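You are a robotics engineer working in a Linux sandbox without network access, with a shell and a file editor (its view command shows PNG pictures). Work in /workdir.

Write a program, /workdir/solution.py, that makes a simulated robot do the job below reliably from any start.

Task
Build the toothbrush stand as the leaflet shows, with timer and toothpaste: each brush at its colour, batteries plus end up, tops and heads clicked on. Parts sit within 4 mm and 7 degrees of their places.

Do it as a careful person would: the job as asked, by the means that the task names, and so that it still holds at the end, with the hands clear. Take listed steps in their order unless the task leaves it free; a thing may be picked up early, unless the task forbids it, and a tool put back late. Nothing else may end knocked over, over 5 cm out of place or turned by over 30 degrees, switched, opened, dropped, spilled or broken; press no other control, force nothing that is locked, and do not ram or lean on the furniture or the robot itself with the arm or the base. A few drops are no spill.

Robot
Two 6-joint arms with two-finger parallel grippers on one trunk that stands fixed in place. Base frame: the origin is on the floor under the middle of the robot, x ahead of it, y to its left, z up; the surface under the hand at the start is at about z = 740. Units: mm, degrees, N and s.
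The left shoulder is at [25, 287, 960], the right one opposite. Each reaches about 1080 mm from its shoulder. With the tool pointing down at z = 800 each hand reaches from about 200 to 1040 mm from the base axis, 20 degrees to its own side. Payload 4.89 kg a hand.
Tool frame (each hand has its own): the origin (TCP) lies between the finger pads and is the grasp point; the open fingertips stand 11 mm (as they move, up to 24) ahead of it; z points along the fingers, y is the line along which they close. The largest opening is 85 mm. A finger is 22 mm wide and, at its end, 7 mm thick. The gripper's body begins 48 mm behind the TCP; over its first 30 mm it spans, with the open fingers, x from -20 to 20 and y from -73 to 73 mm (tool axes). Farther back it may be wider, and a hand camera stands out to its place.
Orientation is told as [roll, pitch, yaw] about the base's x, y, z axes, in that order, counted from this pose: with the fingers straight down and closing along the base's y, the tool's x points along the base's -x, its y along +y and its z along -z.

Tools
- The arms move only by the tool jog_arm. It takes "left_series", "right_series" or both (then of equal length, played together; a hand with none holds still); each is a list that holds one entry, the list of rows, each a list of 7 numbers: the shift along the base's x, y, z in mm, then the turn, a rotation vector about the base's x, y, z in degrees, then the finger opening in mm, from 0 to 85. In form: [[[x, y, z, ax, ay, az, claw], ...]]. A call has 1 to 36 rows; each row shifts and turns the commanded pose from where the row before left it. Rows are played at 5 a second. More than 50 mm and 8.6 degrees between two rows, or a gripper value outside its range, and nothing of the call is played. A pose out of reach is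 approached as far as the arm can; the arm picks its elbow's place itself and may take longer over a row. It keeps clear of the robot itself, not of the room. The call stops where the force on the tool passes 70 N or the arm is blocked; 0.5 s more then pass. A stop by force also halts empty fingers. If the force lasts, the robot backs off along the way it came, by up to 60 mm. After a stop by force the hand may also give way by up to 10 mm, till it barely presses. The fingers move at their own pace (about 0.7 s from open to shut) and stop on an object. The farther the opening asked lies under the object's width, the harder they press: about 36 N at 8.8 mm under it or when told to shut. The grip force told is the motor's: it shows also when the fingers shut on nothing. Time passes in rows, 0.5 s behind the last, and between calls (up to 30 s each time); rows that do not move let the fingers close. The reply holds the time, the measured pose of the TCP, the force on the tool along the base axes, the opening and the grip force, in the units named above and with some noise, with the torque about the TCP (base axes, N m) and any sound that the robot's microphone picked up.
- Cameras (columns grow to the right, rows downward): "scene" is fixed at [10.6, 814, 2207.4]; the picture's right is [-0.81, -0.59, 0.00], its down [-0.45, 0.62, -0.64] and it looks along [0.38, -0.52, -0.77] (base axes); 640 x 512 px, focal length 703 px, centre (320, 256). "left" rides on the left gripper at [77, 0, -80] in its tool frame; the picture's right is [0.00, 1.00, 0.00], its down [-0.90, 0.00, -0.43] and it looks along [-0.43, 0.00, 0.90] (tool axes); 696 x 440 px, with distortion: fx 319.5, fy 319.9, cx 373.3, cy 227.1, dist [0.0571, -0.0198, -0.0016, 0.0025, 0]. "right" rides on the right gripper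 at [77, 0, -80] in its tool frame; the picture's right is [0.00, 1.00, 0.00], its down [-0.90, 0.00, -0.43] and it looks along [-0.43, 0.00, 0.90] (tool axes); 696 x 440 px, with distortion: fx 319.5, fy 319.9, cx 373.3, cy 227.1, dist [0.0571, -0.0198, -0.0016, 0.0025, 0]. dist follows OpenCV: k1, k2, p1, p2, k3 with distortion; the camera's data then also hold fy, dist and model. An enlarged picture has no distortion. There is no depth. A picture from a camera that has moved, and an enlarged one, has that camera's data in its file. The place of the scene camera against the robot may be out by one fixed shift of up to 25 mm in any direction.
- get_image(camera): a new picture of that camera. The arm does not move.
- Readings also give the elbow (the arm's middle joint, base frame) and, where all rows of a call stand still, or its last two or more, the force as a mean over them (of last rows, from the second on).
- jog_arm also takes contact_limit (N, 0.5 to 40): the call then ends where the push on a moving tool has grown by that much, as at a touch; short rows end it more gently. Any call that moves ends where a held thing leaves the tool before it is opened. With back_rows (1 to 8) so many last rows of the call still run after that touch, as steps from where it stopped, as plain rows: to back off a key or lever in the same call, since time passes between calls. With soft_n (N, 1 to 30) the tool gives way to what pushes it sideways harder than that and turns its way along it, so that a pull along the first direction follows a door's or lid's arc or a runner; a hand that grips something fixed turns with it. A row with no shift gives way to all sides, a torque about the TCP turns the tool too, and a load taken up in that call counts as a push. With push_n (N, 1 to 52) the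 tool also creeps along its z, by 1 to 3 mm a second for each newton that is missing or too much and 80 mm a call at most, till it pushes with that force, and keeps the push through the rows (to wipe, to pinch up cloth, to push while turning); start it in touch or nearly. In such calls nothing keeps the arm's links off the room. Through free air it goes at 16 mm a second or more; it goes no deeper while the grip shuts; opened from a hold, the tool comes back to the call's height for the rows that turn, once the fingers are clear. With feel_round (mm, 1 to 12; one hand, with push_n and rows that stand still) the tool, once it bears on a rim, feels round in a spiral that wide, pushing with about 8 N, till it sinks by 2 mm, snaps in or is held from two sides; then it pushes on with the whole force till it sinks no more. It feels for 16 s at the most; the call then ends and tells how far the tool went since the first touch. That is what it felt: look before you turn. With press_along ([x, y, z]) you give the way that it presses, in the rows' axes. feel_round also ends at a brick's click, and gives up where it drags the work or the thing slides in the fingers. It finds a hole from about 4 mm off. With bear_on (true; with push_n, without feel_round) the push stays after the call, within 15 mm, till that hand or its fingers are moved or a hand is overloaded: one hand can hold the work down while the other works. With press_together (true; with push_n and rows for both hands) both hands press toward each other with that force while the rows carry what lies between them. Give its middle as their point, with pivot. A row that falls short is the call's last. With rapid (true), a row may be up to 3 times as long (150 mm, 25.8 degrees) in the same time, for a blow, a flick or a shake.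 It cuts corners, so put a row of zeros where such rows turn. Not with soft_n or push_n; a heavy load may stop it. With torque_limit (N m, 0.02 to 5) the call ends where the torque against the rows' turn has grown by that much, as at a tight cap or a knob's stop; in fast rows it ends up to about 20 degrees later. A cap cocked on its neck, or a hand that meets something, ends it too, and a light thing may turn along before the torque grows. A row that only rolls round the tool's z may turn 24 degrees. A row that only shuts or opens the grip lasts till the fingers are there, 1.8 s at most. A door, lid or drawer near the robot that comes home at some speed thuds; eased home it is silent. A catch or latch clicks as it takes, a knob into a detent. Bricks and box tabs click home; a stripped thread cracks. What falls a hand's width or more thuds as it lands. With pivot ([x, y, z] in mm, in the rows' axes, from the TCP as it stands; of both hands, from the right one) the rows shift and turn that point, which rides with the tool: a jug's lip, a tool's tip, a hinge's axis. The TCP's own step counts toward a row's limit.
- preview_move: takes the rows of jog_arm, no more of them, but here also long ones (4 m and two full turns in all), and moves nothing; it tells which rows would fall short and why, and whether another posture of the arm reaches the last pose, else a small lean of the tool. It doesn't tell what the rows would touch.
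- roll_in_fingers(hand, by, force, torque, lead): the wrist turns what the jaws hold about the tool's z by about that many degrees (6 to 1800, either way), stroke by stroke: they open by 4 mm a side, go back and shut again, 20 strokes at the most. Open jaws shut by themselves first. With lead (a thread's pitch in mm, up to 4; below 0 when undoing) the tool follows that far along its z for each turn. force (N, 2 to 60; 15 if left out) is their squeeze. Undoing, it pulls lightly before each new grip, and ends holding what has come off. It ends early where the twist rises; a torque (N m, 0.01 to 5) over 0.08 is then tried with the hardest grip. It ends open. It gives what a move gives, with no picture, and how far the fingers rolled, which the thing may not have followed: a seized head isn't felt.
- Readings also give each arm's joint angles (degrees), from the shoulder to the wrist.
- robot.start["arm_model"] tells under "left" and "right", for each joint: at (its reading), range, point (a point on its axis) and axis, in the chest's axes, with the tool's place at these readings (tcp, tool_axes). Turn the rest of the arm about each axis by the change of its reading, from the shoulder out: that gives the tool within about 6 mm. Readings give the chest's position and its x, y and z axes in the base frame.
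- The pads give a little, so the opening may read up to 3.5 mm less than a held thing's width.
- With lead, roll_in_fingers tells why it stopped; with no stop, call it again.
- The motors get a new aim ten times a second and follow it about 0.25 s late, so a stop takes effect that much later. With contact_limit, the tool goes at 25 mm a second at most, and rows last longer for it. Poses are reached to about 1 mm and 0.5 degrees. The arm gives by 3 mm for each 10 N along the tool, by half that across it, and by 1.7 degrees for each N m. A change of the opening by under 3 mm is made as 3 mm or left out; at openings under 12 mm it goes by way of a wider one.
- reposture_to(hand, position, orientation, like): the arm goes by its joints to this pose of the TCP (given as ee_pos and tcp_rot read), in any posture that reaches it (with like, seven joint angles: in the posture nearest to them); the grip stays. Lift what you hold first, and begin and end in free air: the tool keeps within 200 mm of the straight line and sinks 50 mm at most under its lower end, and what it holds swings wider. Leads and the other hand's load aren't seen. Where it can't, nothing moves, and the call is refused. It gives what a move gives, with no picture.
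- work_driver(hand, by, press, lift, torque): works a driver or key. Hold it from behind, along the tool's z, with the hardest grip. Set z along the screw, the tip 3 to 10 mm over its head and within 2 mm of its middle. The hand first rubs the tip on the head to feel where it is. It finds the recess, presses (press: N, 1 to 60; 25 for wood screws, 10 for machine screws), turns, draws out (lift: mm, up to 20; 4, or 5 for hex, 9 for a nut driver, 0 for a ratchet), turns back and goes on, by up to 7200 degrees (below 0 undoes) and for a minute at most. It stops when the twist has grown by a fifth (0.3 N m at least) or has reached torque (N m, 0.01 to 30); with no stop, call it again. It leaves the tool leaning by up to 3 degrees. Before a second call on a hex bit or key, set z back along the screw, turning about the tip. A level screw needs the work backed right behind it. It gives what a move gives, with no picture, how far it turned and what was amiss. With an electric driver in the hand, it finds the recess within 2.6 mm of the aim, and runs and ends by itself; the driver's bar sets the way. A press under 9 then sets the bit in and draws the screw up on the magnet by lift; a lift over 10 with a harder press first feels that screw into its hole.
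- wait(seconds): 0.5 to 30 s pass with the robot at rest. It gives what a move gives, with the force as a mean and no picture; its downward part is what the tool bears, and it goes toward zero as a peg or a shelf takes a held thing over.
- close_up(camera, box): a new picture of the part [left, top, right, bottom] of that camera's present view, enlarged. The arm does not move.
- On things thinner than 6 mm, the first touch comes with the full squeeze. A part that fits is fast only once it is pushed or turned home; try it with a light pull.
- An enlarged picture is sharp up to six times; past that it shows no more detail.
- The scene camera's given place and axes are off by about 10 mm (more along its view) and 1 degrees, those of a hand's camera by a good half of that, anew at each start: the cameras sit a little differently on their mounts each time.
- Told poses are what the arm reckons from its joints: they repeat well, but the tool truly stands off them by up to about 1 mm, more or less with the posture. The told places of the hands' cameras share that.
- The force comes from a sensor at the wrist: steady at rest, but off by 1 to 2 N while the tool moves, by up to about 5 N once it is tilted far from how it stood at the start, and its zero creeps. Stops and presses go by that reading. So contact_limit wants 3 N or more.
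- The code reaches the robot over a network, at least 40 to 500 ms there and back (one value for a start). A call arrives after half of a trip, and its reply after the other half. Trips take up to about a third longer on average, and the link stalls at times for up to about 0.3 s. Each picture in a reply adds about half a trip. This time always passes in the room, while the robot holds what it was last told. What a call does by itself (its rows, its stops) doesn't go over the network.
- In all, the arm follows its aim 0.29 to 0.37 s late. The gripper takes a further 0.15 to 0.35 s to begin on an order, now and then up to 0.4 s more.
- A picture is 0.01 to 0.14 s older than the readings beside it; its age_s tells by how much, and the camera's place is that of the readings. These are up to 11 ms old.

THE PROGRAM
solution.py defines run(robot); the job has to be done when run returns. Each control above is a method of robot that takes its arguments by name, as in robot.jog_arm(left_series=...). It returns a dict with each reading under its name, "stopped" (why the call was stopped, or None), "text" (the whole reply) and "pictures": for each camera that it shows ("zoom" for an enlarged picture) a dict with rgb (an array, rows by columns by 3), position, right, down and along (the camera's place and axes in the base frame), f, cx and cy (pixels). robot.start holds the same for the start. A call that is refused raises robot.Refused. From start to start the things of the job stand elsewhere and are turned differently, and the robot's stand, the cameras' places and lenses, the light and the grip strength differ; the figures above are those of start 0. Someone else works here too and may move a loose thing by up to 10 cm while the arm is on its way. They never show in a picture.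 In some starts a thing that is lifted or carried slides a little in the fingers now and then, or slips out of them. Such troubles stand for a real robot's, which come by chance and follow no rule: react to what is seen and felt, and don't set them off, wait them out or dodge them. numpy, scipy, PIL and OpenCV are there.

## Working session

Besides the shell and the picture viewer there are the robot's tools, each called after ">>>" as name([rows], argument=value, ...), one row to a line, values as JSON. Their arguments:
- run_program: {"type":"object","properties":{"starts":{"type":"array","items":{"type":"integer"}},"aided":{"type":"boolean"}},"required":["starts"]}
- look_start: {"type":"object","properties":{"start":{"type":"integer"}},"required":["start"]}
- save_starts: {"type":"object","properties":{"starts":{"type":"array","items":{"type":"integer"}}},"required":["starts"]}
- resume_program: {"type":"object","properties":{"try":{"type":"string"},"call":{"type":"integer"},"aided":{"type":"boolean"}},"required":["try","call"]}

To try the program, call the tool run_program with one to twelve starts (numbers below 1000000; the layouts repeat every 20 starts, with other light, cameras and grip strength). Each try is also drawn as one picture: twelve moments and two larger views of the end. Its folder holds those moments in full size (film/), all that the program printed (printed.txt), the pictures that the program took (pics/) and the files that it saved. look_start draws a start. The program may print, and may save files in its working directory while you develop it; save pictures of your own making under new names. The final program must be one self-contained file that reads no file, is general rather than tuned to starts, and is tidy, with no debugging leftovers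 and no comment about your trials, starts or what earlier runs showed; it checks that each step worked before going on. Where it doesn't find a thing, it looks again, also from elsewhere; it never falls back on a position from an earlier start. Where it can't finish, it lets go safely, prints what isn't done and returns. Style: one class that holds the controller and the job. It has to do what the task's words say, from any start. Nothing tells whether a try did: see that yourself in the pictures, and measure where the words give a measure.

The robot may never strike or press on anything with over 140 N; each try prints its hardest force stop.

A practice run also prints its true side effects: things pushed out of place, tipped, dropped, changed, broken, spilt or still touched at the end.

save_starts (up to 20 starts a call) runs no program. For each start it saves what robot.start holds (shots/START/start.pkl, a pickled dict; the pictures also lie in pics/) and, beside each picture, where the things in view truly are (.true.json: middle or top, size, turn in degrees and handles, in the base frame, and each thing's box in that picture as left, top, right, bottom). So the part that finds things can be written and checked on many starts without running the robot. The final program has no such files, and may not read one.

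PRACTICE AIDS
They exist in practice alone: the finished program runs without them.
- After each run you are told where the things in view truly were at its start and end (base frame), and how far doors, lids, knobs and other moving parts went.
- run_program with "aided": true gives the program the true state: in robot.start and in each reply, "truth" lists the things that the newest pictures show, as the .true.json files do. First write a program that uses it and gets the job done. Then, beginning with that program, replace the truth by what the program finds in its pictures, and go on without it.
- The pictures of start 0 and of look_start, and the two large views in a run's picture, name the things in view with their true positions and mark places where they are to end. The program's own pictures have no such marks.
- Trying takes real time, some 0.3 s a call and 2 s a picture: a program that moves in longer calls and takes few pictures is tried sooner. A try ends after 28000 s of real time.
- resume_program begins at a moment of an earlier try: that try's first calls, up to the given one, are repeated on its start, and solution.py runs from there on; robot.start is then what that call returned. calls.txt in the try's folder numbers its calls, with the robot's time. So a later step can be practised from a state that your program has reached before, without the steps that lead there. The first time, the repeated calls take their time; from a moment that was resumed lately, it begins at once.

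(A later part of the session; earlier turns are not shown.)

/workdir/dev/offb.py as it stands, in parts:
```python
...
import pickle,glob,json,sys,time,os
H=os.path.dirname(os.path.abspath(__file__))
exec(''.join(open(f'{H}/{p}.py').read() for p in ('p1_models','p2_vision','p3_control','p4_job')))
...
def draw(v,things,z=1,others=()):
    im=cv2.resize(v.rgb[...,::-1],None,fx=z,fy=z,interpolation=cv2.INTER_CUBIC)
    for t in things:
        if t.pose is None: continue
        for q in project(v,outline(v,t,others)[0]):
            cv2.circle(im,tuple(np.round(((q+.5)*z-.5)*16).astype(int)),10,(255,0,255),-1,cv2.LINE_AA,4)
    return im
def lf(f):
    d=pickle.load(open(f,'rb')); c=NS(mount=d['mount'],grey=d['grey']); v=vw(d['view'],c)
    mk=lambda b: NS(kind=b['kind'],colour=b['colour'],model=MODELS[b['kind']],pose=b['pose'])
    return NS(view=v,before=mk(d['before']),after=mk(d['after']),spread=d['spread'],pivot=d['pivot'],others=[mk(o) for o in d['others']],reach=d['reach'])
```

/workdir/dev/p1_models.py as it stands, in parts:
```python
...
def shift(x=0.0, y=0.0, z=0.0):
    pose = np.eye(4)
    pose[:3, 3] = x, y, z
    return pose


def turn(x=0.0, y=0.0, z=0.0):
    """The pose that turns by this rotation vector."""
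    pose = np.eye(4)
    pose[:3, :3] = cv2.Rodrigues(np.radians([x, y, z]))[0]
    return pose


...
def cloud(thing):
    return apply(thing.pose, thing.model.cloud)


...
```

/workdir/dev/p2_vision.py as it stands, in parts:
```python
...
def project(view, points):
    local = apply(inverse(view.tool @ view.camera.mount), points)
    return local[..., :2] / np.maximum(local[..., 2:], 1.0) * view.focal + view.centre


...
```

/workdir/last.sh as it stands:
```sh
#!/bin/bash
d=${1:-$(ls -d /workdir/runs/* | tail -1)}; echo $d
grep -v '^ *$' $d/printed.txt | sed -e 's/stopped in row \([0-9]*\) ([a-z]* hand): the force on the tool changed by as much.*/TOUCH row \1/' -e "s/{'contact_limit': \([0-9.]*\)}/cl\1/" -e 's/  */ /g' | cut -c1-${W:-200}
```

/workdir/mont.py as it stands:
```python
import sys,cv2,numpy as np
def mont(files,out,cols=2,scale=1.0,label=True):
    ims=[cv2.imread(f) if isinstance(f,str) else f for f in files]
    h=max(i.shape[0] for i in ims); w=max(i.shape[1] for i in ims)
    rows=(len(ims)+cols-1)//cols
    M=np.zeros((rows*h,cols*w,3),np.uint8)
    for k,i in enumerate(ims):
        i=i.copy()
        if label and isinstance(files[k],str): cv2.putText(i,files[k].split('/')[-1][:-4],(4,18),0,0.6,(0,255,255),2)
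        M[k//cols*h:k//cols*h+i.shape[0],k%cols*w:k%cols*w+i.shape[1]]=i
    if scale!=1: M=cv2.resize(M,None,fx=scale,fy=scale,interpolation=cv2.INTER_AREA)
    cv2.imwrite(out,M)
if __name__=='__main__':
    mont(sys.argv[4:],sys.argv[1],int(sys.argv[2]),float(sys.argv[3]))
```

>>> run_program(starts=[100,101,104,109,110,112,113,115,116,117], aided=true)

```text
start 100: the program ran to its end; ended at 126 s after 65 calls; force stops 0; side effects: none; picture: runs/020_start100/film.png
truly, at the start (base frame, mm): stone stand middle [695.0, -112.0, 753.0], turned 62.0 degrees; white liner middle [525.0, -222.0, 756.0], turned -92.0 degrees; red brush barrel middle [810.0, 177.0, 769.0], turned 23.0 degrees; brush battery middle [562.0, 144.0, 765.0], turned -78.0 degrees; yellow brush barrel middle [486.0, -49.0, 769.0], turned 40.0 degrees; brush battery middle [540.0, 74.0, 765.0], turned -105.0 degrees; green brush barrel middle [635.0, 174.0, 769.0], turned -92.0 degrees; brush battery middle [677.0, 164.0, 765.0], turned -66.0 degrees; blue brush barrel middle [889.0, 264.0, 769.0], turned -35.0 degrees; brush battery middle [620.0, 253.0, 765.0], turned -13.0 degrees; sand timer middle [584.0, 207.0, 782.0], turned -143.0 degrees; mint toothpaste middle [525.0, -445.0, 800.0], turned 151.0 degrees; red motor top middle [594.0, -391.0, 751.0], turned 89.0 degrees; red brush head middle [810.0, -526.0, 789.0], turned -71.0 degrees; yellow motor top middle [665.0, -636.0, 751.0], turned -134.0 degrees; yellow brush head middle [796.0, -484.0, 789.0], turned -71.0 degrees
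truly, at the end (base frame, mm): stone stand middle [695.0, -112.0, 753.0], turned 62.0 degrees; white liner middle [525.0, -222.0, 756.0], turned -92.0 degrees; red brush barrel middle [810.0, 177.0, 769.0], turned 23.0 degrees; brush battery middle [562.0, 144.0, 765.0], turned -78.0 degrees; yellow brush barrel middle [486.0, -49.0, 769.0], turned 40.0 degrees; brush battery middle [540.0, 74.0, 765.0], turned -105.0 degrees; green brush barrel middle [635.0, 174.0, 769.0], turned -92.0 degrees; brush battery middle [677.0, 164.0, 765.0], turned -66.0 degrees; blue brush barrel middle [889.0, 264.0, 769.0], turned -35.0 degrees; brush battery middle [620.0, 253.0, 765.0], turned -13.0 degrees; sand timer middle [584.0, 207.0, 782.0], turned -143.0 degrees; mint toothpaste middle [525.0, -445.0, 800.0], turned 151.0 degrees; red motor top middle [594.0, -391.0, 751.0], turned 89.0 degrees; red brush head middle [810.0, -526.0, 789.0], turned -71.0 degrees; yellow motor top middle [665.0, -636.0, 751.0], turned -134.0 degrees; yellow brush head middle [796.0, -484.0, 789.0], turned -71.0 degrees

start 101: the program ran to its end; ended at 176 s after 97 calls; force stops 0; side effects: ws paste is still touched; picture: runs/020_start101/film.png
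truly, at the start (base frame, mm): stone stand middle [560.0, -17.0, 753.0], turned -88.0 degrees; white liner middle [398.0, 19.0, 756.0], turned 94.0 degrees; red brush barrel middle [401.0, 317.0, 769.0], turned 169.0 degrees; brush battery middle [542.0, 218.0, 765.0], turned -115.0 degrees; yellow brush barrel middle [443.0, 234.0, 769.0], turned 6.0 degrees; brush battery middle [372.0, 177.0, 765.0], turned 178.0 degrees; green brush barrel middle [640.0, 56.0, 769.0], turned -134.0 degrees; brush battery middle [394.0, 253.0, 765.0], turned 44.0 degrees; blue brush barrel middle [466.0, 14.0, 769.0], turned 156.0 degrees; brush battery middle [630.0, 479.0, 765.0], turned -24.0 degrees; sand timer middle [433.0, 185.0, 782.0], turned 127.0 degrees; mint toothpaste middle [401.0, -226.0, 800.0], turned 162.0 degrees; red motor top middle [446.0, -312.0, 751.0], turned -111.0 degrees; red brush head middle [647.0, -409.0, 789.0], turned -88.0 degrees; yellow motor top middle [464.0, -551.0, 751.0], turned 152.0 degrees; yellow brush head middle [646.0, -365.0, 789.0], turned -88.0 degrees
truly, at the end (base frame, mm): stone stand middle [560.0, -17.0, 753.0], turned -88.0 degrees; white liner middle [398.0, 19.0, 756.0], turned 94.0 degrees; red brush barrel middle [401.0, 317.0, 769.0], turned 169.0 degrees; brush battery middle [542.0, 218.0, 765.0], turned -115.0 degrees; yellow brush barrel middle [443.0, 234.0, 769.0], turned 6.0 degrees; brush battery middle [372.0, 177.0, 765.0], turned 178.0 degrees; green brush barrel middle [640.0, 56.0, 769.0], turned -134.0 degrees; brush battery middle [394.0, 253.0, 765.0], turned 44.0 degrees; blue brush barrel middle [466.0, 14.0, 769.0], turned 156.0 degrees; brush battery middle [630.0, 479.0, 765.0], turned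 -24.0 degrees; mint toothpaste middle [566.0, -159.0, 806.0], turned 92.0 degrees; red motor top middle [446.0, -312.0, 751.0], turned -111.0 degrees; green motor top middle [532.0, -300.0, 751.0], turned 8.0 degrees; green brush head middle [645.0, -321.0, 789.0], turned -88.0 degrees; blue motor top middle [489.0, -458.0, 751.0], turned 91.0 degrees; blue brush head middle [644.0, -277.0, 789.0], turned -88.0 degrees

start 104: the program ran to its end; ended at 345 s after 148 calls; force stops 0; side effects: ws paste is still touched; picture: runs/020_start104/film.png
truly, at the start (base frame, mm): stone stand middle [497.0, -89.0, 753.0], turned -86.0 degrees; white liner middle [393.0, -140.0, 756.0], turned 92.0 degrees; red brush barrel middle [623.0, 387.0, 769.0], turned 53.0 degrees; brush battery middle [514.0, 298.0, 765.0], turned -164.0 degrees; yellow brush barrel middle [756.0, 159.0, 769.0], turned 149.0 degrees; brush battery middle [400.0, 252.0, 765.0], turned -70.0 degrees; green brush barrel middle [323.0, -58.0, 769.0], turned -166.0 degrees; brush battery middle [609.0, -13.0, 765.0], turned -67.0 degrees; blue brush barrel middle [702.0, 200.0, 769.0], turned 77.0 degrees; brush battery middle [653.0, 1.0, 765.0], turned -106.0 degrees; sand timer middle [533.0, 246.0, 782.0], turned 108.0 degrees; mint toothpaste middle [361.0, -361.0, 800.0], turned 49.0 degrees; red motor top middle [505.0, -419.0, 751.0], turned -133.0 degrees; red brush head middle [660.0, -481.0, 789.0], turned -58.0 degrees; yellow motor top middle [568.0, -564.0, 751.0], turned 21.0 degrees; yellow brush head middle [637.0, -444.0, 789.0], turned -58.0 degrees
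truly, at the end (base frame, mm): stone stand middle [497.0, -89.0, 753.0], turned -86.0 degrees; white liner middle [393.0, -140.0, 756.0], turned 92.0 degrees; red brush barrel middle [623.0, 387.0, 769.0], turned 53.0 degrees; brush battery middle [514.0, 298.0, 765.0], turned -164.0 degrees; yellow brush barrel middle [756.0, 159.0, 769.0], turned 149.0 degrees; brush battery middle [400.0, 252.0, 765.0], turned -70.0 degrees; green brush barrel middle [323.0, -58.0, 769.0], turned -166.0 degrees; brush battery middle [609.0, -13.0, 765.0], turned -67.0 degrees; blue brush barrel middle [702.0, 200.0, 769.0], turned 77.0 degrees; brush battery middle [653.0, 1.0, 765.0], turned -106.0 degrees; sand timer middle [486.0, 53.0, 788.0], turned 108.0 degrees; mint toothpaste middle [509.0, -229.0, 807.0], turned 94.0 degrees; red motor top middle [505.0, -419.0, 751.0], turned -133.0 degrees; red brush head middle [660.0, -481.0, 789.0], turned -58.0 degrees; yellow motor top middle [568.0, -564.0, 751.0], turned 21.0 degrees; yellow brush head middle [637.0, -444.0, 789.0], turned -58.0 degrees

start 109: the program ran to its end; ended at 207 s after 104 calls; force stops 0; side effects: none; picture: runs/020_start109/film.png
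truly, at the start (base frame, mm): stone stand middle [543.0, -5.0, 753.0], turned -90.0 degrees; white liner middle [425.0, -81.0, 756.0], turned -69.0 degrees; red brush barrel middle [687.0, 175.0, 769.0], turned -66.0 degrees; brush battery middle [552.0, 234.0, 765.0], turned 136.0 degrees; yellow brush barrel middle [514.0, 311.0, 769.0], turned -27.0 degrees; brush battery middle [691.0, -8.0, 765.0], turned 59.0 degrees; green brush barrel middle [449.0, 206.0, 769.0], turned -114.0 degrees; brush battery middle [614.0, 75.0, 765.0], turned -4.0 degrees; blue brush barrel middle [533.0, 453.0, 769.0], turned -12.0 degrees; brush battery middle [762.0, 353.0, 765.0], turned 127.0 degrees; sand timer middle [367.0, 236.0, 782.0], turned 177.0 degrees; mint toothpaste middle [394.0, -347.0, 800.0], turned 171.0 degrees; red motor top middle [595.0, -316.0, 751.0], turned -106.0 degrees; red brush head middle [660.0, -418.0, 789.0], turned -89.0 degrees; yellow motor top middle [464.0, -493.0, 751.0], turned -40.0 degrees; yellow brush head middle [659.0, -374.0, 789.0], turned -89.0 degrees
truly, at the end (base frame, mm): stone stand middle [543.0, -5.0, 753.0], turned -90.0 degrees; white liner middle [425.0, -81.0, 756.0], turned -69.0 degrees; red brush barrel middle [687.0, 175.0, 769.0], turned -66.0 degrees; brush battery middle [552.0, 234.0, 765.0], turned 136.0 degrees; yellow brush barrel middle [514.0, 311.0, 769.0], turned -27.0 degrees; brush battery middle [691.0, -8.0, 765.0], turned 59.0 degrees; green brush barrel middle [449.0, 206.0, 769.0], turned -114.0 degrees; brush battery middle [614.0, 75.0, 765.0], turned -4.0 degrees; blue brush barrel middle [533.0, 453.0, 769.0], turned -12.0 degrees; brush battery middle [762.0, 353.0, 765.0], turned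 127.0 degrees; sand timer middle [542.0, 138.0, 788.0], turned 177.0 degrees; mint toothpaste middle [543.0, -149.0, 806.0], turned -90.0 degrees; red brush head middle [660.0, -418.0, 789.0], turned -89.0 degrees; yellow motor top middle [464.0, -493.0, 751.0], turned -40.0 degrees; yellow brush head middle [659.0, -374.0, 789.0], turned -89.0 degrees; green motor top middle [473.0, -252.0, 751.0], turned -10.0 degrees

start 110: the program ran to its end; ended at 311 s after 152 calls; force stops 0; side effects: none; picture: runs/020_start110/film.png
truly, at the start (base frame, mm): stone stand middle [548.0, 7.0, 753.0], turned -102.0 degrees; white liner middle [406.0, -25.0, 756.0], turned -99.0 degrees; red brush barrel middle [682.0, 181.0, 769.0], turned -103.0 degrees; brush battery middle [690.0, -20.0, 765.0], turned 30.0 degrees; green brush barrel middle [503.0, 261.0, 769.0], turned 25.0 degrees; blue brush barrel middle [670.0, 42.0, 769.0], turned -104.0 degrees; brush battery middle [441.0, 195.0, 765.0], turned 96.0 degrees; sand timer middle [318.0, 108.0, 782.0], turned -120.0 degrees; mint toothpaste middle [390.0, -217.0, 800.0], turned 130.0 degrees; red motor top middle [381.0, -330.0, 751.0], turned -72.0 degrees; red brush head middle [609.0, -395.0, 789.0], turned -119.0 degrees; yellow motor top middle [487.0, -501.0, 751.0], turned -144.0 degrees; yellow brush head middle [630.0, -356.0, 789.0], turned -119.0 degrees; green motor top middle [499.0, -243.0, 751.0], turned 102.0 degrees; green brush head middle [652.0, -318.0, 789.0], turned -119.0 degrees; blue motor top middle [385.0, -454.0, 751.0], turned 5.0 degrees
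truly, at the end (base frame, mm): stone stand middle [548.0, 7.0, 753.0], turned -102.0 degrees; white liner middle [406.0, -25.0, 756.0], turned -99.0 degrees; red brush barrel middle [682.0, 181.0, 769.0], turned -103.0 degrees; yellow brush barrel middle [342.0, 210.0, 769.0], turned 1.0 degrees; brush battery middle [690.0, -20.0, 765.0], turned 30.0 degrees; green brush barrel middle [503.0, 261.0, 769.0], turned 25.0 degrees; blue brush barrel middle [670.0, 42.0, 769.0], turned -104.0 degrees; brush battery middle [441.0, 195.0, 765.0], turned 96.0 degrees; sand timer middle [577.0, 146.0, 788.0], turned -118.0 degrees; mint toothpaste middle [518.0, -133.0, 806.0], turned 78.0 degrees; red motor top middle [381.0, -330.0, 751.0], turned -72.0 degrees; yellow motor top middle [487.0, -501.0, 751.0], turned -144.0 degrees; green motor top middle [499.0, -243.0, 751.0], turned 102.0 degrees; blue motor top middle [385.0, -454.0, 751.0], turned 5.0 degrees; blue brush head middle [673.0, -279.0, 789.0], turned -119.0 degrees; peg holder middle [643.0, -338.0, 753.0], turned -119.0 degrees

start 112: the program ran to its end; ended at 213 s after 100 calls; force stops 0; side effects: none; picture: runs/020_start112/film.png
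truly, at the start (base frame, mm): stone stand middle [733.0, 8.0, 753.0], turned -84.0 degrees; white liner middle [539.0, -123.0, 756.0], turned 71.0 degrees; red brush barrel middle [580.0, 80.0, 769.0], turned 33.0 degrees; brush battery middle [649.0, 216.0, 765.0], turned 49.0 degrees; yellow brush barrel middle [542.0, 262.0, 769.0], turned -7.0 degrees; brush battery middle [744.0, 212.0, 765.0], turned 5.0 degrees; green brush barrel middle [667.0, 342.0, 769.0], turned -53.0 degrees; brush battery middle [751.0, 508.0, 765.0], turned 9.0 degrees; blue brush barrel middle [808.0, 250.0, 769.0], turned -167.0 degrees; brush battery middle [589.0, 422.0, 765.0], turned -22.0 degrees; sand timer middle [604.0, 216.0, 782.0], turned 124.0 degrees; mint toothpaste middle [476.0, -288.0, 800.0], turned -75.0 degrees; red motor top middle [515.0, -371.0, 751.0], turned -165.0 degrees; red brush head middle [772.0, -350.0, 789.0], turned -78.0 degrees; yellow motor top middle [566.0, -481.0, 751.0], turned 142.0 degrees; yellow brush head middle [763.0, -307.0, 789.0], turned -78.0 degrees
truly, at the end (base frame, mm): stone stand middle [733.0, 8.0, 753.0], turned -84.0 degrees; white liner middle [539.0, -123.0, 756.0], turned 71.0 degrees; red brush barrel middle [580.0, 80.0, 769.0], turned 33.0 degrees; brush battery middle [649.0, 216.0, 765.0], turned 49.0 degrees; yellow brush barrel middle [542.0, 262.0, 769.0], turned -7.0 degrees; brush battery middle [744.0, 212.0, 765.0], turned 5.0 degrees; green brush barrel middle [667.0, 342.0, 769.0], turned -53.0 degrees; brush battery middle [751.0, 508.0, 765.0], turned 9.0 degrees; blue brush barrel middle [808.0, 250.0, 769.0], turned -167.0 degrees; brush battery middle [589.0, 422.0, 765.0], turned -22.0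 degrees; sand timer middle [719.0, 150.0, 788.0], turned 130.0 degrees; mint toothpaste middle [748.0, -134.0, 806.0], turned -85.0 degrees; red motor top middle [515.0, -371.0, 751.0], turned -165.0 degrees; red brush head middle [772.0, -350.0, 789.0], turned -78.0 degrees; yellow motor top middle [566.0, -481.0, 751.0], turned 142.0 degrees; yellow brush head middle [763.0, -307.0, 789.0], turned -78.0 degrees

start 113: the program ran to its end; ended at 346 s after 172 calls; force stops 0; side effects: none; picture: runs/020_start113/film.png
truly, at the start (base frame, mm): stone stand middle [467.0, -24.0, 753.0], turned -88.0 degrees; white liner middle [366.0, -34.0, 756.0], turned -96.0 degrees; red brush barrel middle [369.0, 113.0, 769.0], turned -37.0 degrees; brush battery middle [525.0, 199.0, 765.0], turned -40.0 degrees; yellow brush barrel middle [310.0, 164.0, 769.0], turned 10.0 degrees; brush battery middle [362.0, 153.0, 765.0], turned -85.0 degrees; green brush barrel middle [417.0, 331.0, 769.0], turned 140.0 degrees; brush battery middle [428.0, 243.0, 765.0], turned 21.0 degrees; blue brush barrel middle [590.0, 16.0, 769.0], turned 68.0 degrees; brush battery middle [465.0, 413.0, 765.0], turned 3.0 degrees; sand timer middle [306.0, 22.0, 782.0], turned 95.0 degrees; mint toothpaste middle [412.0, -249.0, 800.0], turned 31.0 degrees; red motor top middle [522.0, -388.0, 751.0], turned 177.0 degrees; red brush head middle [626.0, -454.0, 789.0], turned -87.0 degrees; yellow motor top middle [463.0, -546.0, 751.0], turned 67.0 degrees; yellow brush head middle [624.0, -410.0, 789.0], turned -87.0 degrees
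truly, at the end (base frame, mm): stone stand middle [467.0, -24.0, 753.0], turned -88.0 degrees; white liner middle [366.0, -34.0, 756.0], turned -96.0 degrees; red brush barrel middle [369.0, 113.0, 769.0], turned -37.0 degrees; brush battery middle [525.0, 199.0, 765.0], turned -40.0 degrees; yellow brush barrel middle [310.0, 164.0, 769.0], turned 10.0 degrees; brush battery middle [362.0, 153.0, 765.0], turned -85.0 degrees; green brush barrel middle [417.0, 331.0, 769.0], turned 140.0 degrees; brush battery middle [428.0, 243.0, 765.0], turned 21.0 degrees; blue brush barrel middle [590.0, 16.0, 769.0], turned 68.0 degrees; brush battery middle [465.0, 413.0, 765.0], turned 3.0 degrees; sand timer middle [462.0, 119.0, 788.0], turned 98.0 degrees; mint toothpaste middle [472.0, -166.0, 806.0], turned 91.0 degrees; red motor top middle [522.0, -388.0, 751.0], turned 177.0 degrees; red brush head middle [626.0, -454.0, 789.0], turned -87.0 degrees; yellow motor top middle [463.0, -546.0, 751.0], turned 67.0 degrees; yellow brush head middle [624.0, -410.0, 789.0], turned -87.0 degrees

start 115: the program ran to its end; ended at 430 s after 199 calls; force stops 0; side effects: none; picture: runs/020_start115/film.png
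truly, at the start (base frame, mm): stone stand middle [571.0, 66.0, 753.0], turned -89.0 degrees; white liner middle [479.0, 45.0, 756.0], turned -89.0 degrees; red brush barrel middle [561.0, 419.0, 769.0], turned -178.0 degrees; brush battery middle [561.0, 379.0, 765.0], turned 76.0 degrees; yellow brush barrel middle [664.0, 97.0, 769.0], turned -87.0 degrees; brush battery middle [771.0, -31.0, 765.0], turned -10.0 degrees; green brush barrel middle [520.0, 372.0, 769.0], turned -128.0 degrees; brush battery middle [594.0, 325.0, 765.0], turned -121.0 degrees; blue brush barrel middle [745.0, 489.0, 769.0], turned 103.0 degrees; brush battery middle [775.0, 132.0, 765.0], turned -171.0 degrees; sand timer middle [417.0, 130.0, 782.0], turned 102.0 degrees; mint toothpaste middle [458.0, -120.0, 800.0], turned 155.0 degrees; red motor top middle [491.0, -232.0, 751.0], turned -97.0 degrees; red brush head middle [707.0, -257.0, 789.0], turned -89.0 degrees; yellow motor top middle [524.0, -372.0, 751.0], turned -10.0 degrees; yellow brush head middle [706.0, -213.0, 789.0], turned -89.0 degrees
truly, at the end (base frame, mm): stone stand middle [571.0, 66.0, 753.0], turned -89.0 degrees; white liner middle [479.0, 45.0, 756.0], turned -89.0 degrees; red brush barrel middle [561.0, 419.0, 769.0], turned -178.0 degrees; brush battery middle [561.0, 379.0, 765.0], turned 76.0 degrees; yellow brush barrel middle [664.0, 97.0, 769.0], turned -87.0 degrees; brush battery middle [771.0, -31.0, 765.0], turned -10.0 degrees; green brush barrel middle [520.0, 372.0, 769.0], turned -128.0 degrees; brush battery middle [594.0, 325.0, 765.0], turned -121.0 degrees; blue brush barrel middle [745.0, 489.0, 769.0], turned 103.0 degrees; brush battery middle [775.0, 132.0, 765.0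], turned -171.0 degrees; sand timer middle [569.0, 209.0, 788.0], turned 103.0 degrees; mint toothpaste middle [573.0, -77.0, 806.0], turned 90.0 degrees; red motor top middle [491.0, -232.0, 751.0], turned -97.0 degrees; red brush head middle [707.0, -257.0, 789.0], turned -89.0 degrees; yellow motor top middle [524.0, -372.0, 751.0], turned -10.0 degrees; yellow brush head middle [706.0, -213.0, 789.0], turned -89.0 degrees

start 116: the program ran to its end; ended at 188 s after 89 calls; force stops 0; side effects: none; picture: runs/020_start116/film.png
truly, at the start (base frame, mm): stone stand middle [687.0, -28.0, 753.0], turned -71.0 degrees; white liner middle [511.0, -120.0, 756.0], turned 82.0 degrees; red brush barrel middle [560.0, 91.0, 769.0], turned 69.0 degrees; brush battery middle [620.0, 453.0, 765.0], turned 141.0 degrees; yellow brush barrel middle [847.0, 146.0, 769.0], turned 157.0 degrees; brush battery middle [629.0, 331.0, 765.0], turned -57.0 degrees; green brush barrel middle [823.0, 346.0, 769.0], turned -79.0 degrees; brush battery middle [846.0, 17.0, 765.0], turned 123.0 degrees; blue brush barrel middle [592.0, 258.0, 769.0], turned -153.0 degrees; brush battery middle [888.0, 54.0, 765.0], turned 88.0 degrees; sand timer middle [496.0, 78.0, 782.0], turned -161.0 degrees; mint toothpaste middle [478.0, -283.0, 800.0], turned 173.0 degrees; red motor top middle [611.0, -346.0, 751.0], turned -58.0 degrees; red brush head middle [709.0, -459.0, 789.0], turned -123.0 degrees; yellow motor top middle [616.0, -495.0, 751.0], turned 3.0 degrees; yellow brush head middle [733.0, -422.0, 789.0], turned -123.0 degrees
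truly, at the end (base frame, mm): stone stand middle [687.0, -28.0, 753.0], turned -71.0 degrees; white liner middle [511.0, -120.0, 756.0], turned 82.0 degrees; red brush barrel middle [560.0, 91.0, 769.0], turned 69.0 degrees; brush battery middle [620.0, 453.0, 765.0], turned 141.0 degrees; yellow brush barrel middle [847.0, 146.0, 769.0], turned 157.0 degrees; brush battery middle [629.0, 331.0, 765.0], turned -57.0 degrees; green brush barrel middle [823.0, 346.0, 769.0], turned -79.0 degrees; brush battery middle [846.0, 17.0, 765.0], turned 123.0 degrees; blue brush barrel middle [592.0, 258.0, 769.0], turned -153.0 degrees; brush battery middle [888.0, 54.0, 765.0], turned 88.0 degrees; sand timer middle [640.0, 107.0, 788.0], turned -156.0 degrees; mint toothpaste middle [734.0, -163.0, 806.0], turned 109.0 degrees; red motor top middle [611.0, -346.0, 751.0], turned -58.0 degrees; red brush head middle [709.0, -459.0, 789.0], turned -123.0 degrees; yellow motor top middle [616.0, -495.0, 751.0], turned 3.0 degrees; yellow brush head middle [733.0, -422.0, 789.0], turned -123.0 degrees

start 117: the program did not end by itself; ended at 111 s after 69 calls; force stops 0; side effects: none; picture: runs/020_start117/film.png
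truly, at the start (base frame, mm): stone stand middle [485.0, -84.0, 753.0], turned -87.0 degrees; white liner middle [369.0, -102.0, 756.0], turned -96.0 degrees; red brush barrel middle [523.0, 153.0, 769.0], turned 108.0 degrees; brush battery middle [393.0, 211.0, 765.0], turned -27.0 degrees; yellow brush barrel middle [651.0, 101.0, 769.0], turned -101.0 degrees; brush battery middle [413.0, 174.0, 765.0], turned -73.0 degrees; green brush barrel middle [394.0, 278.0, 769.0], turned -4.0 degrees; brush battery middle [646.0, -145.0, 765.0], turned -166.0 degrees; blue brush barrel middle [609.0, -38.0, 769.0], turned -97.0 degrees; brush battery middle [608.0, -211.0, 765.0], turned 146.0 degrees; sand timer middle [383.0, 56.0, 782.0], turned 26.0 degrees; mint toothpaste middle [363.0, -327.0, 800.0], turned -7.0 degrees; red motor top middle [481.0, -412.0, 751.0], turned -82.0 degrees; red brush head middle [618.0, -490.0, 789.0], turned -63.0 degrees; yellow motor top middle [420.0, -519.0, 751.0], turned -6.0 degrees; yellow brush head middle [598.0, -451.0, 789.0], turned -63.0 degrees
truly, at the end (base frame, mm): stone stand middle [485.0, -84.0, 753.0], turned -87.0 degrees; white liner middle [369.0, -102.0, 756.0], turned -96.0 degrees; red brush barrel middle [523.0, 153.0, 769.0], turned 108.0 degrees; brush battery middle [393.0, 211.0, 765.0], turned -27.0 degrees; yellow brush barrel middle [651.0, 101.0, 769.0], turned -101.0 degrees; brush battery middle [413.0, 174.0, 765.0], turned -73.0 degrees; green brush barrel middle [394.0, 278.0, 769.0], turned -4.0 degrees; brush battery middle [646.0, -145.0, 765.0], turned -166.0 degrees; blue brush barrel middle [609.0, -38.0, 769.0], turned -97.0 degrees; brush battery middle [608.0, -211.0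, 765.0], turned 146.0 degrees; sand timer middle [383.0, 56.0, 782.0], turned 26.0 degrees; mint toothpaste middle [363.0, -327.0, 800.0], turned -7.0 degrees; red motor top middle [481.0, -412.0, 751.0], turned -82.0 degrees; red brush head middle [618.0, -490.0, 789.0], turned -63.0 degrees; yellow motor top middle [420.0, -519.0, 751.0], turned -6.0 degrees; yellow brush head middle [598.0, -451.0, 789.0], turned -63.0 degrees
  calibrate 10 q 0.61 mount [-1.03  1.4  -1.25 -0.1   0.77 -0.41] stand [485.53 -83.2  739.85] -87.14
  calibrate 10 q 0.78 mount [ 0.85  4.45  5.18  0.1  -0.05  0.08] stand [483.89 -84.96 739.37] -87.36
```

```bash
cd /workdir; for d in runs/020_*; do ./last.sh $d | grep -E 'runs|calibrate|^the|RESULT|Error|Trouble|wall [0-9]* *$' | grep -v '== take' | cut -c1-120; done
```

```text
runs/020_start100
 calibrate 8 q 0.47 mount [-2.79 4.14 6.82 -0.45 -0.1 -0.2 ] stand [ 695.44 -112.91 740.5 ] 61.63
 calibrate 8 q 0.52 mount [-2.46 4.02 7.69 -0.48 -0.19 -0.2 ] stand [ 695.47 -112.97 740.21] 61.63
 calibrate 9 q 0.52 mount [-2.58 4.25 7.09 -0.45 -0.15 -0.17] stand [ 695.65 -112.95 740.31] 61.57
 close = self.calibrate_camera("right", [view for view in views if view.camera is self.cameras["right"]])
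 File "solution.py", line 989, in calibrate_camera
 raise Trouble(f"the {hand} camera could not be calibrated on the stand")
<run_path>.Trouble: the right camera could not be calibrated on the stand
wall 259 
runs/020_start101
 calibrate 10 q 0.71 mount [-0.24 -4.24 -1.67 0.3 -0.08 0.2 ] stand [560.65 -18. 740.31] -87.77
 calibrate 10 q 0.85 mount [ 1.68 -8.53 -3.44 -0.11 -0.07 0.01] stand [560.43 -16.32 739.75] -87.70
RESULT timer orange left to go -1.468487811834848 []
RESULT paste teal left to go 9.127268431104426 []
the paste: it did not go in
 raise Trouble("it did not go in")
<run_path>.Trouble: it did not go in
wall 352 
runs/020_start104
 calibrate 10 q 0.64 mount [-1.33 -0.39 -2.46 -0.07 -0.53 -0.17] stand [497.35 -89.16 739.73] -85.54
 calibrate 10 q 0.93 mount [ 3.99 -2.31 4.03 0.15 0.14 0.07] stand [497.46 -88.5 739.44] -85.54
RESULT timer orange left to go -1.8845124925500158 []
the paste: the fingers closed to 7.3 mm
RESULT paste teal left to go 4.411126584037902 []
the paste: it did not go in
 raise Trouble("it did not go in")
<run_path>.Trouble: it did not go in
wall 421 
runs/020_start109
 calibrate 10 q 0.65 mount [-1.2 1.23 16.35 0.12 0.57 -0.1 ] stand [543.23 -5.08 740.86] -90.01
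 calibrate 10 q 0.88 mount [ 2.54 -1.15 -4.96 0.25 -0.12 -0.62] stand [543.47 -5. 740.09] -90.01
RESULT timer orange left to go -2.1676073322088314 []
RESULT paste teal left to go -0.7192573359120615 []
wall 339 
runs/020_start110
 calibrate 10 q 0.70 mount [-7.01 -5.05 -1.6 0.25 -0.13 -0.45] stand [547.91 6.92 739.76] -102.10
 calibrate 10 q 0.60 mount [-5.79 -0.36 4.69 -0.04 0.18 0.51] stand [547.99 6.9 740.31] -102.15
RESULT timer orange left to go -1.5037501941083065 []
the paste: the fingers closed to 7.2 mm
RESULT paste teal left to go 2.8834605531578745 []
wall 426 
runs/020_start112
 calibrate 7 q 0.83 mount [11.38 4.8 -6.42 0.22 0.53 0.36] stand [733.23 8.09 740.08] -84.24
 calibrate 7 q 0.76 mount [-2.62 -2.9 -2.04 0.62 -0.05 0.72] stand [733.74 7.91 740.96] -84.38
RESULT timer orange left to go -1.4843445557773975 []
the paste: the fingers closed to 7.2 mm
RESULT paste teal left to go -0.49940066576982645 []
wall 368 
runs/020_start113
 calibrate 10 q 0.90 mount [-5.5 4.71 7.55 -0.04 0.22 0.27] stand [467.3 -24.03 739.79] -88.20
 calibrate 10 q 0.87 mount [12.05 -1.71 -5.77 -0.12 0.26 0.18] stand [466.84 -24.3 740.73] -88.24
RESULT timer orange left to go -2.5017021938273274 []
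the paste: the fingers closed to 7.1 mm
the paste: the fingers closed to 7.1 mm
the paste: the fingers closed to 7.1 mm
the paste: the fingers closed to 7.1 mm
RESULT paste teal left to go -0.5815713804136067 []
wall 448 
runs/020_start115
 calibrate 9 q 0.61 mount [ 1.3 -0.1 5.25 0.17 -0.82 0.23] stand [571.02 65.2 739.5 ] -89.31
 calibrate 10 q 0.89 mount [-1.17 -2.5 4.24 0.16 -0.56 0.49] stand [571.12 65.93 739.59] -89.39
RESULT timer orange left to go -1.8807506601809791 []
the paste: the fingers closed to 7.2 mm
the paste: the fingers closed to 7.2 mm
RESULT paste teal left to go 3.2398337293650457 []
wall 527 
runs/020_start116
 calibrate 8 q 0.67 mount [-6.92 -6.56 11.21 -0.03 -0.34 0.42] stand [686.85 -27.44 739.12] -70.96
 calibrate 8 q 0.70 mount [-7.52 -7.59 10.88 0.05 -0.12 0.41] stand [686.73 -27.5 740.16] -70.88
RESULT timer orange left to go -1.9630023479194278 []
RESULT paste teal left to go -0.18726020630469975 []
wall 340 
runs/020_start117
 calibrate 10 q 0.61 mount [-1.03 1.4 -1.25 -0.1 0.77 -0.41] stand [485.53 -83.2 739.85] -87.14
 calibrate 10 q 0.78 mount [ 0.85 4.45 5.18 0.1 -0.05 0.08] stand [483.89 -84.96 739.37] -87.36
```

```bash
cd /workdir; tail -c 600 runs/020_start117/printed.txt; ls runs/020_start117; for s in 101 104 110 109; do ./last.sh runs/020_start$s | sed -n '/take paste/,$p' | grep -vE 'File|~~|found|Trace|raise|self\.|try:|Stand|return' | cut -c1-190; done; free -m
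```

```text
  calibrate 10 q 0.61 mount [-1.03  1.4  -1.25 -0.1   0.77 -0.41] stand [485.53 -83.2  739.85] -87.14
  calibrate 10 q 0.78 mount [ 0.85  4.45  5.18  0.1  -0.05  0.08] stand [483.89 -84.96 739.37] -87.36
calls.txt
film
film.png
pics
printed.txt
solution.py
== take paste teal call 85 t 147.1 wall 331
 f004_confirm_paste_teal share 0.56 moved [ 1.21 -1.83 0. 0. -0. 4.84] at [ 403.59 -227.99 740. ] vs truth [ 2.59 -1.99 0. ] yaw 162.3/162.0 tilt 0.0/0
 #91 t162.3 r n5 d[ 0. 0. -22.85] cl8.0 -> [403.9, -228.1, 869.7] [-0.1, -0.1, -17.6] F[0.0, 0.5, 0.2] o20.5/0.1 
 #92 t163.8 r n1 d[0. 0. 0.] -> [403.8, -228.2, 869.8] [-0.1, -0.1, -17.6] F[-0.2, 0.2, 0.1] o6.8/49.7 
 f005_measure_grip_paste_teal share 0.67 moved [-0.2 3.95 0.27 2.02 0.11 -0.58] at [ 566.92 -154.78 848.28] vs truth [ 0.61 -2.12 6.23] yaw 92.0/92.0 tilt 2.2/1
 grip [ 5.1 0.3 128.99] axis [ -3.36 -0.1 -57.2 ] x [57.2 0.65 -3.36]
 f006_measure_host_stand_None share 0.93 moved [ 0.57 -1.47 0.22 -0. 0. -0.18] at [561.08 -18.2 739.7 ] vs truth [ 1.08 -1.2 -0.3 ] yaw -87.9/-88.0 tilt 0.0/0
 #97 t175.9 r n18 d[ 0. 0. -30.83] cl12 -> [567.0, -157.8, 883.9] [-0.1, -3.2, -87.3] F[-0.3, 0.4, 0.8] o4.5/46.5 TOUCH row 13
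RESULT paste teal left to go 9.127268431104426 []
the paste: it did not go in
<run_path>.Trouble: it did not go in
wall 352 
== take paste teal call 85 t 189.9 wall 317
 f004_confirm_paste_teal share 0.71 moved [-1.18 -4.25 0. 0. 0. -6.56] at [ 358.33 -365.28 740. ] vs truth [-2.67 -4.28 0. ] yaw 48.4/49.0 tilt 0.0/0
 #91 t209.4 r n5 d[ 0. 0. -23.09] cl8.0 -> [358.9, -365.2, 869.2] [-0.1, -0.1, -131.5] F[-0.4, -0.2, 0.4] o19.9/0.1 
 #92 t211.5 r n1 d[0. 0. 0.] -> [358.8, -365.2, 869.1] [-0.1, -0.1, -131.5] F[-0.4, -0.5, 0.4] o7.3/36.9 
 #93 t213.3 r n1 d[0. 0. 0.] -> [358.8, -365.2, 869.1] [-0.1, -0.1, -131.5] F[-0.4, -0.4, 0.5] o19.9/0.1 
the paste: the fingers closed to 7.3 mm
 #94 t214.7 r n1 d[0. 0. 0.] -> [358.8, -365.2, 869.1] [-0.1, -0.1, -131.5] F[-0.4, -0.2, 0.3] o19.9/0.0 
== take paste teal call 136 t 301.9 wall 392
 f005_confirm_paste_teal share 0.65 moved [-2.38 -3.81 0. 0. 0. 1.8 ] at [ 358.86 -365.66 740. ] vs truth [-3.14 -4.66 0. ] yaw 46.8/48.0 tilt 0.0/0
 #141 t328.1 r n5 d[ 0. 0. -23.03] cl8.0 -> [359.5, -365.8, 869.3] [-0.2, 0.2, -133.1] F[-0.2, 0.1, 0.7] o19.9/0.2 
 #142 t330.0 r n1 d[0. 0. 0.] -> [359.4, -365.7, 869.2] [-0.2, 0.2, -133.1] F[-0.1, -0.1, 0.8] o6.7/36.5 
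 f006_measure_grip_paste_teal share 0.41 moved [-0.83 2.89 0.12 1.17 0.14 -0.06] at [ 508.32 -227.42 848.82] vs truth [ 0.26 -3.77 0.81] yaw 94.6/94.0 tilt 1.3/1
 grip [ 6.39 -0.69 126.16] axis [ -3.55 -0.09 -57.19] x [57.19 0.22 -3.55]
 f007_measure_host_stand_None share 0.83 moved [ 0.07 -0.88 0.05 -0. -0. -0.15] at [497.13 -89.02 739.67] vs truth [ 0.13 -0.02 -0.33] yaw -85.7/-86.0 tilt 0.0/0
 #148 t345.1 r n18 d[ 0. 0. -31.09] cl12 -> [509.6, -230.3, 876.4] [0.0, -3.4, -85.3] F[-0.8, -0.4, 1.2] o6.7/36.2 TOUCH row 16
RESULT paste teal left to go 4.411126584037902 []
the paste: it did not go in
<run_path>.Trouble: it did not go in
wall 421 
== take paste teal call 84 t 170.9 wall 330
 f004_confirm_paste_teal share 0.61 moved [-1.3 4.47 0. 0. -0. 7.66] at [ 386.92 -213.16 740. ] vs truth [-3.08 3.84 0. ] yaw 127.7/130.0 tilt 0.0/0
 #90 t188.2 r n5 d[ 0. 0. -22.79] cl8.0 -> [387.4, -213.7, 868.9] [-0.3, 0.0, 127.6] F[-1.1, 0.9, 0.5] o20.5/0.1 
 #91 t189.7 r n1 d[0. 0. 0.] -> [387.3, -213.7, 868.8] [-0.3, 0.0, 127.6] F[-1.1, 1.0, 0.8] o7.2/48.7 
 #92 t191.2 r n1 d[0. 0. 0.] -> [387.3, -213.7, 868.8] [-0.3, 0.0, 127.6] F[-0.9, 0.9, 0.7] o20.0/0.0 
the paste: the fingers closed to 7.2 mm
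 #93 t192.3 r n1 d[0. 0. 0.] -> [387.3, -213.7, 868.8] [-0.3, 0.0, 127.6] F[-0.9, 1.2, 1.0] o20.0/0.1 
== take paste teal call 135 t 268.9 wall 399
 f005_confirm_paste_teal share 0.58 moved [-1.84 3.95 0. 0. -0. 14.47] at [ 387.24 -212.93 740. ] vs truth [-2.76 4.06 0. ] yaw 124.5/127.0 tilt 0.0/0
 #140 t289.8 r n5 d[ 0. 0. -23.09] cl8.0 -> [387.3, -212.8, 869.3] [0.0, -0.1, 124.5] F[0.0, 1.1, 0.7] o20.5/0.2 
 #141 t291.3 r n1 d[0. 0. 0.] -> [387.3, -212.9, 869.2] [0.1, -0.1, 124.5] F[-0.1, 0.8, 0.7] o6.8/48.8 
 f006_measure_grip_paste_teal share 0.62 moved [-1.11 -4.31 0.33 -2.11 0.37 -0.76] at [ 516.07 -137.61 849.73] vs truth [0.49 2.69 0.69] yaw 77.1/77.0 tilt 2.2/0
 grip [ 5.5 -0.14 127.11] axis [ -3.23 0.2 -57.21] x [-57.21 -0.61 3.23]
 f007_measure_host_stand_None share 0.78 moved [ 0.45 0.36 -0.34 -0. -0. -0.01] at [548.03 7.25 740. ] vs truth [0.03 0.25 0. ] yaw -102.2/-102.0 tilt 0.0/0
 #148 t306.4 r n18 d[ 0. 0. -30.94] cl12 -> [518.0, -133.8, 876.1] [0.0, -2.9, 78.4] F[0.1, 0.7, 0.8] o6.8/48.9 TOUCH row 17
RESULT paste teal left to go 2.8834605531578745 []
 #149 t307.9 r n1 d[0. 0. 0.] -> [517.4, -134.3, 876.2] [0.2, -3.1, 78.4] F[-0.3, 0.0, 0.3] o14.0/0.0 
 f008_fit_paste_teal share 0.74 moved [-0.81 1.56 0. -0. -0. -0.17] at [ 517.51 -131.35 746. ] vs truth [-0.49 1.65 0. ] yaw -102.4/78.0 tilt 0.0/0
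wall 426 
== take paste teal call 84 t 166.2 wall 311
 f004_confirm_paste_teal share 0.53 moved [ 2.09 -1.38 0. 0. 0. 6.41] at [ 397.26 -347.63 740. ] vs truth [ 3.26 -0.63 0. ] yaw -8.6/171.0 tilt 0.0/0
 #90 t180.0 r n5 d[ 0. 0. -22.94] cl8.0 -> [397.1, -347.7, 869.5] [0.3, -0.1, -8.9] F[-0.6, 0.7, 0.3] o20.4/0.0 
 #91 t181.7 r n1 d[0. 0. 0.] -> [397.1, -347.7, 869.6] [0.3, -0.1, -8.9] F[-0.9, 0.8, 0.5] o6.8/45.2 
 f005_measure_grip_paste_teal share 0.59 moved [ 0.03 -1.59 0.04 -0.31 -0.12 -1.4 ] at [ 544.12 -149.62 848.84] vs truth [-0.32 1.61 -0.16] yaw 88.7/-91.0 tilt 0.5/0
 grip [ 1.67 -0.62 129.55] axis [ -0.11 0.3 -57.3 ] x [-57.29 -1.09 0.1 ]
 f006_measure_host_stand_None share 0.88 moved [-0.28 -0.28 0.37 0. -0. -0.12] at [543.21 -5.11 740.57] vs truth [ 0.21 -0.11 0.57] yaw -90.1/-90.0 tilt 0.0/0
 #100 t202.7 r n18 d[ 0. 0. -31.17] cl12 -> [543.2, -146.1, 875.4] [0.4, 0.1, 91.1] F[-0.4, 1.0, 0.9] o6.8/45.5 TOUCH row 18
RESULT paste teal left to go -0.7192573359120615 []
 #101 t204.2 r n1 d[0. 0. 0.] -> [542.4, -147.1, 875.7] [0.4, 0.1, 91.1] F[-0.5, 0.6, 0.6] o14.0/0.1 
 f007_fit_paste_teal share 0.68 moved [-0.74 0.4 0. -0. -0. -0.08] at [ 542.21 -147.61 746.56] vs truth [-0.79 1.39 0.56] yaw -90.2/-90.0 tilt 0.0/0
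wall 339 
               total        used        free      shared  buff/cache   available
Mem:            3984         359        3154          13         692        3624
Swap:              0           0           0
```

```bash
cd /workdir; python mont.py /tmp/m.png 2 1.0 runs/020_start104/f004*.jpg runs/020_start104/f006*.jpg runs/020_start110/f004*.jpg runs/020_start110/f008*.jpg
```

```text
(no output)
```

View /tmp/m.png

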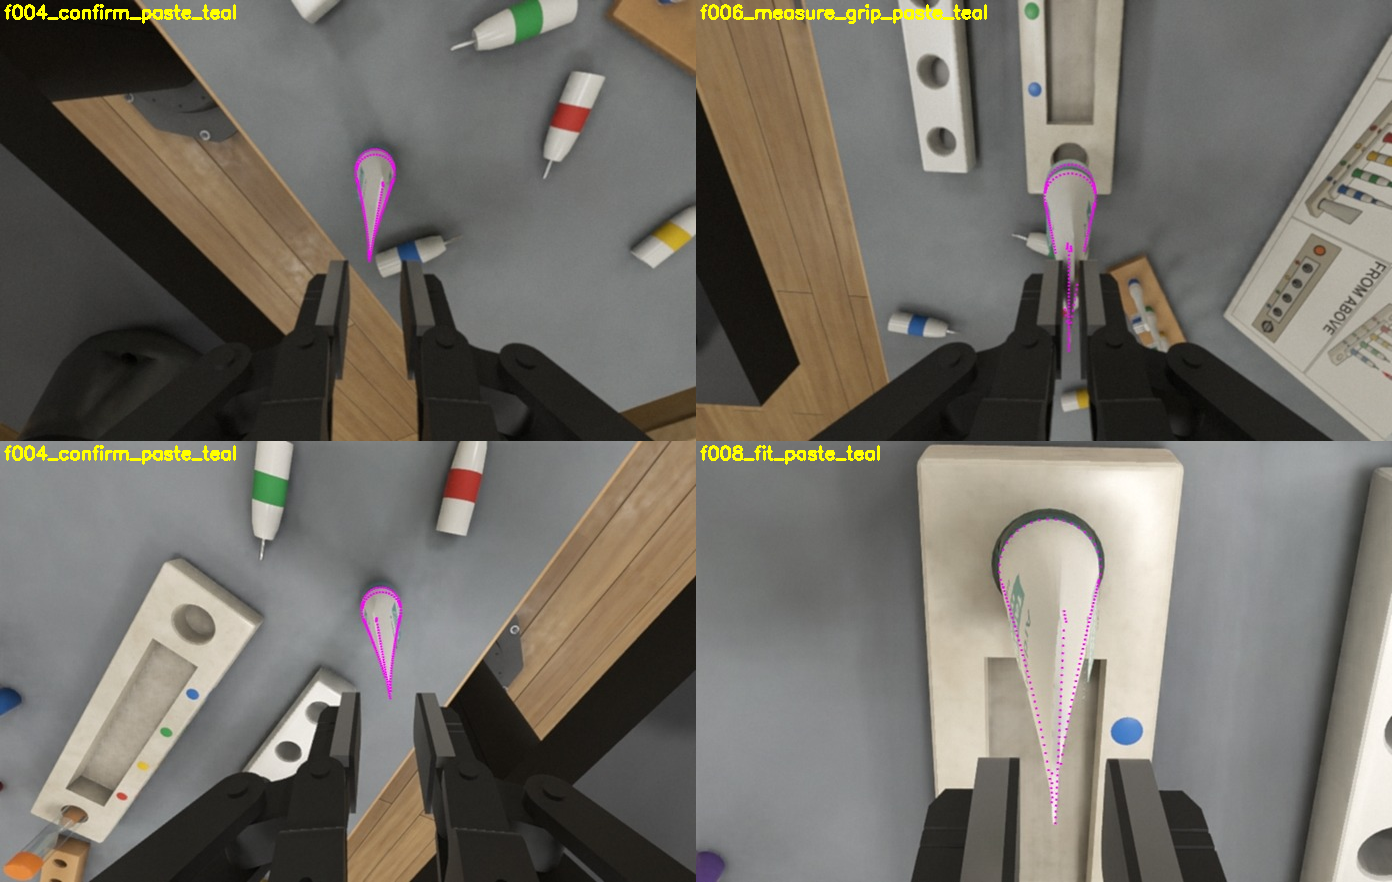

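```bash
cd /workdir/dev; cat > /tmp/t.py <<'E'
exec(open('/workdir/dev/offb.py').read().replace("os.path.dirname(os.path.abspath(__file__))","'/workdir/dev'"))
import cv2
ims=[]
for f,tr in (('020_start109/f007_fit_paste_teal',(543,-148.3,746,-90)),('020_start116/f007_fit_paste_teal',(733.6,-163,746,109)),('020_start109/f004_confirm_paste_teal',(394,-347,740,171)),('020_start109/f005_measure_grip_paste_teal',None)):
    F=lf('/workdir/runs/'+f+'.pkl'); t=F.after
    if tr: t.pose=shift(*tr[:3])@turn(z=tr[3])
    P=project(F.view,cloud(t)); c=(P.min(0)+P.max(0))/2; h=np.ptp(P,axis=0).max()/2+15
    z=400/h
    im=draw(F.view,[t],z); raw=cv2.resize(F.view.rgb[...,::-1],None,fx=z,fy=z,interpolation=cv2.INTER_CUBIC)
    ims.append(cv2.getRectSubPix(im,(340,800),tuple(c*z)))
cv2.imwrite('/tmp/m.png',np.hstack(ims))
E
python /tmp/t.py
```

```text
(no output)
```

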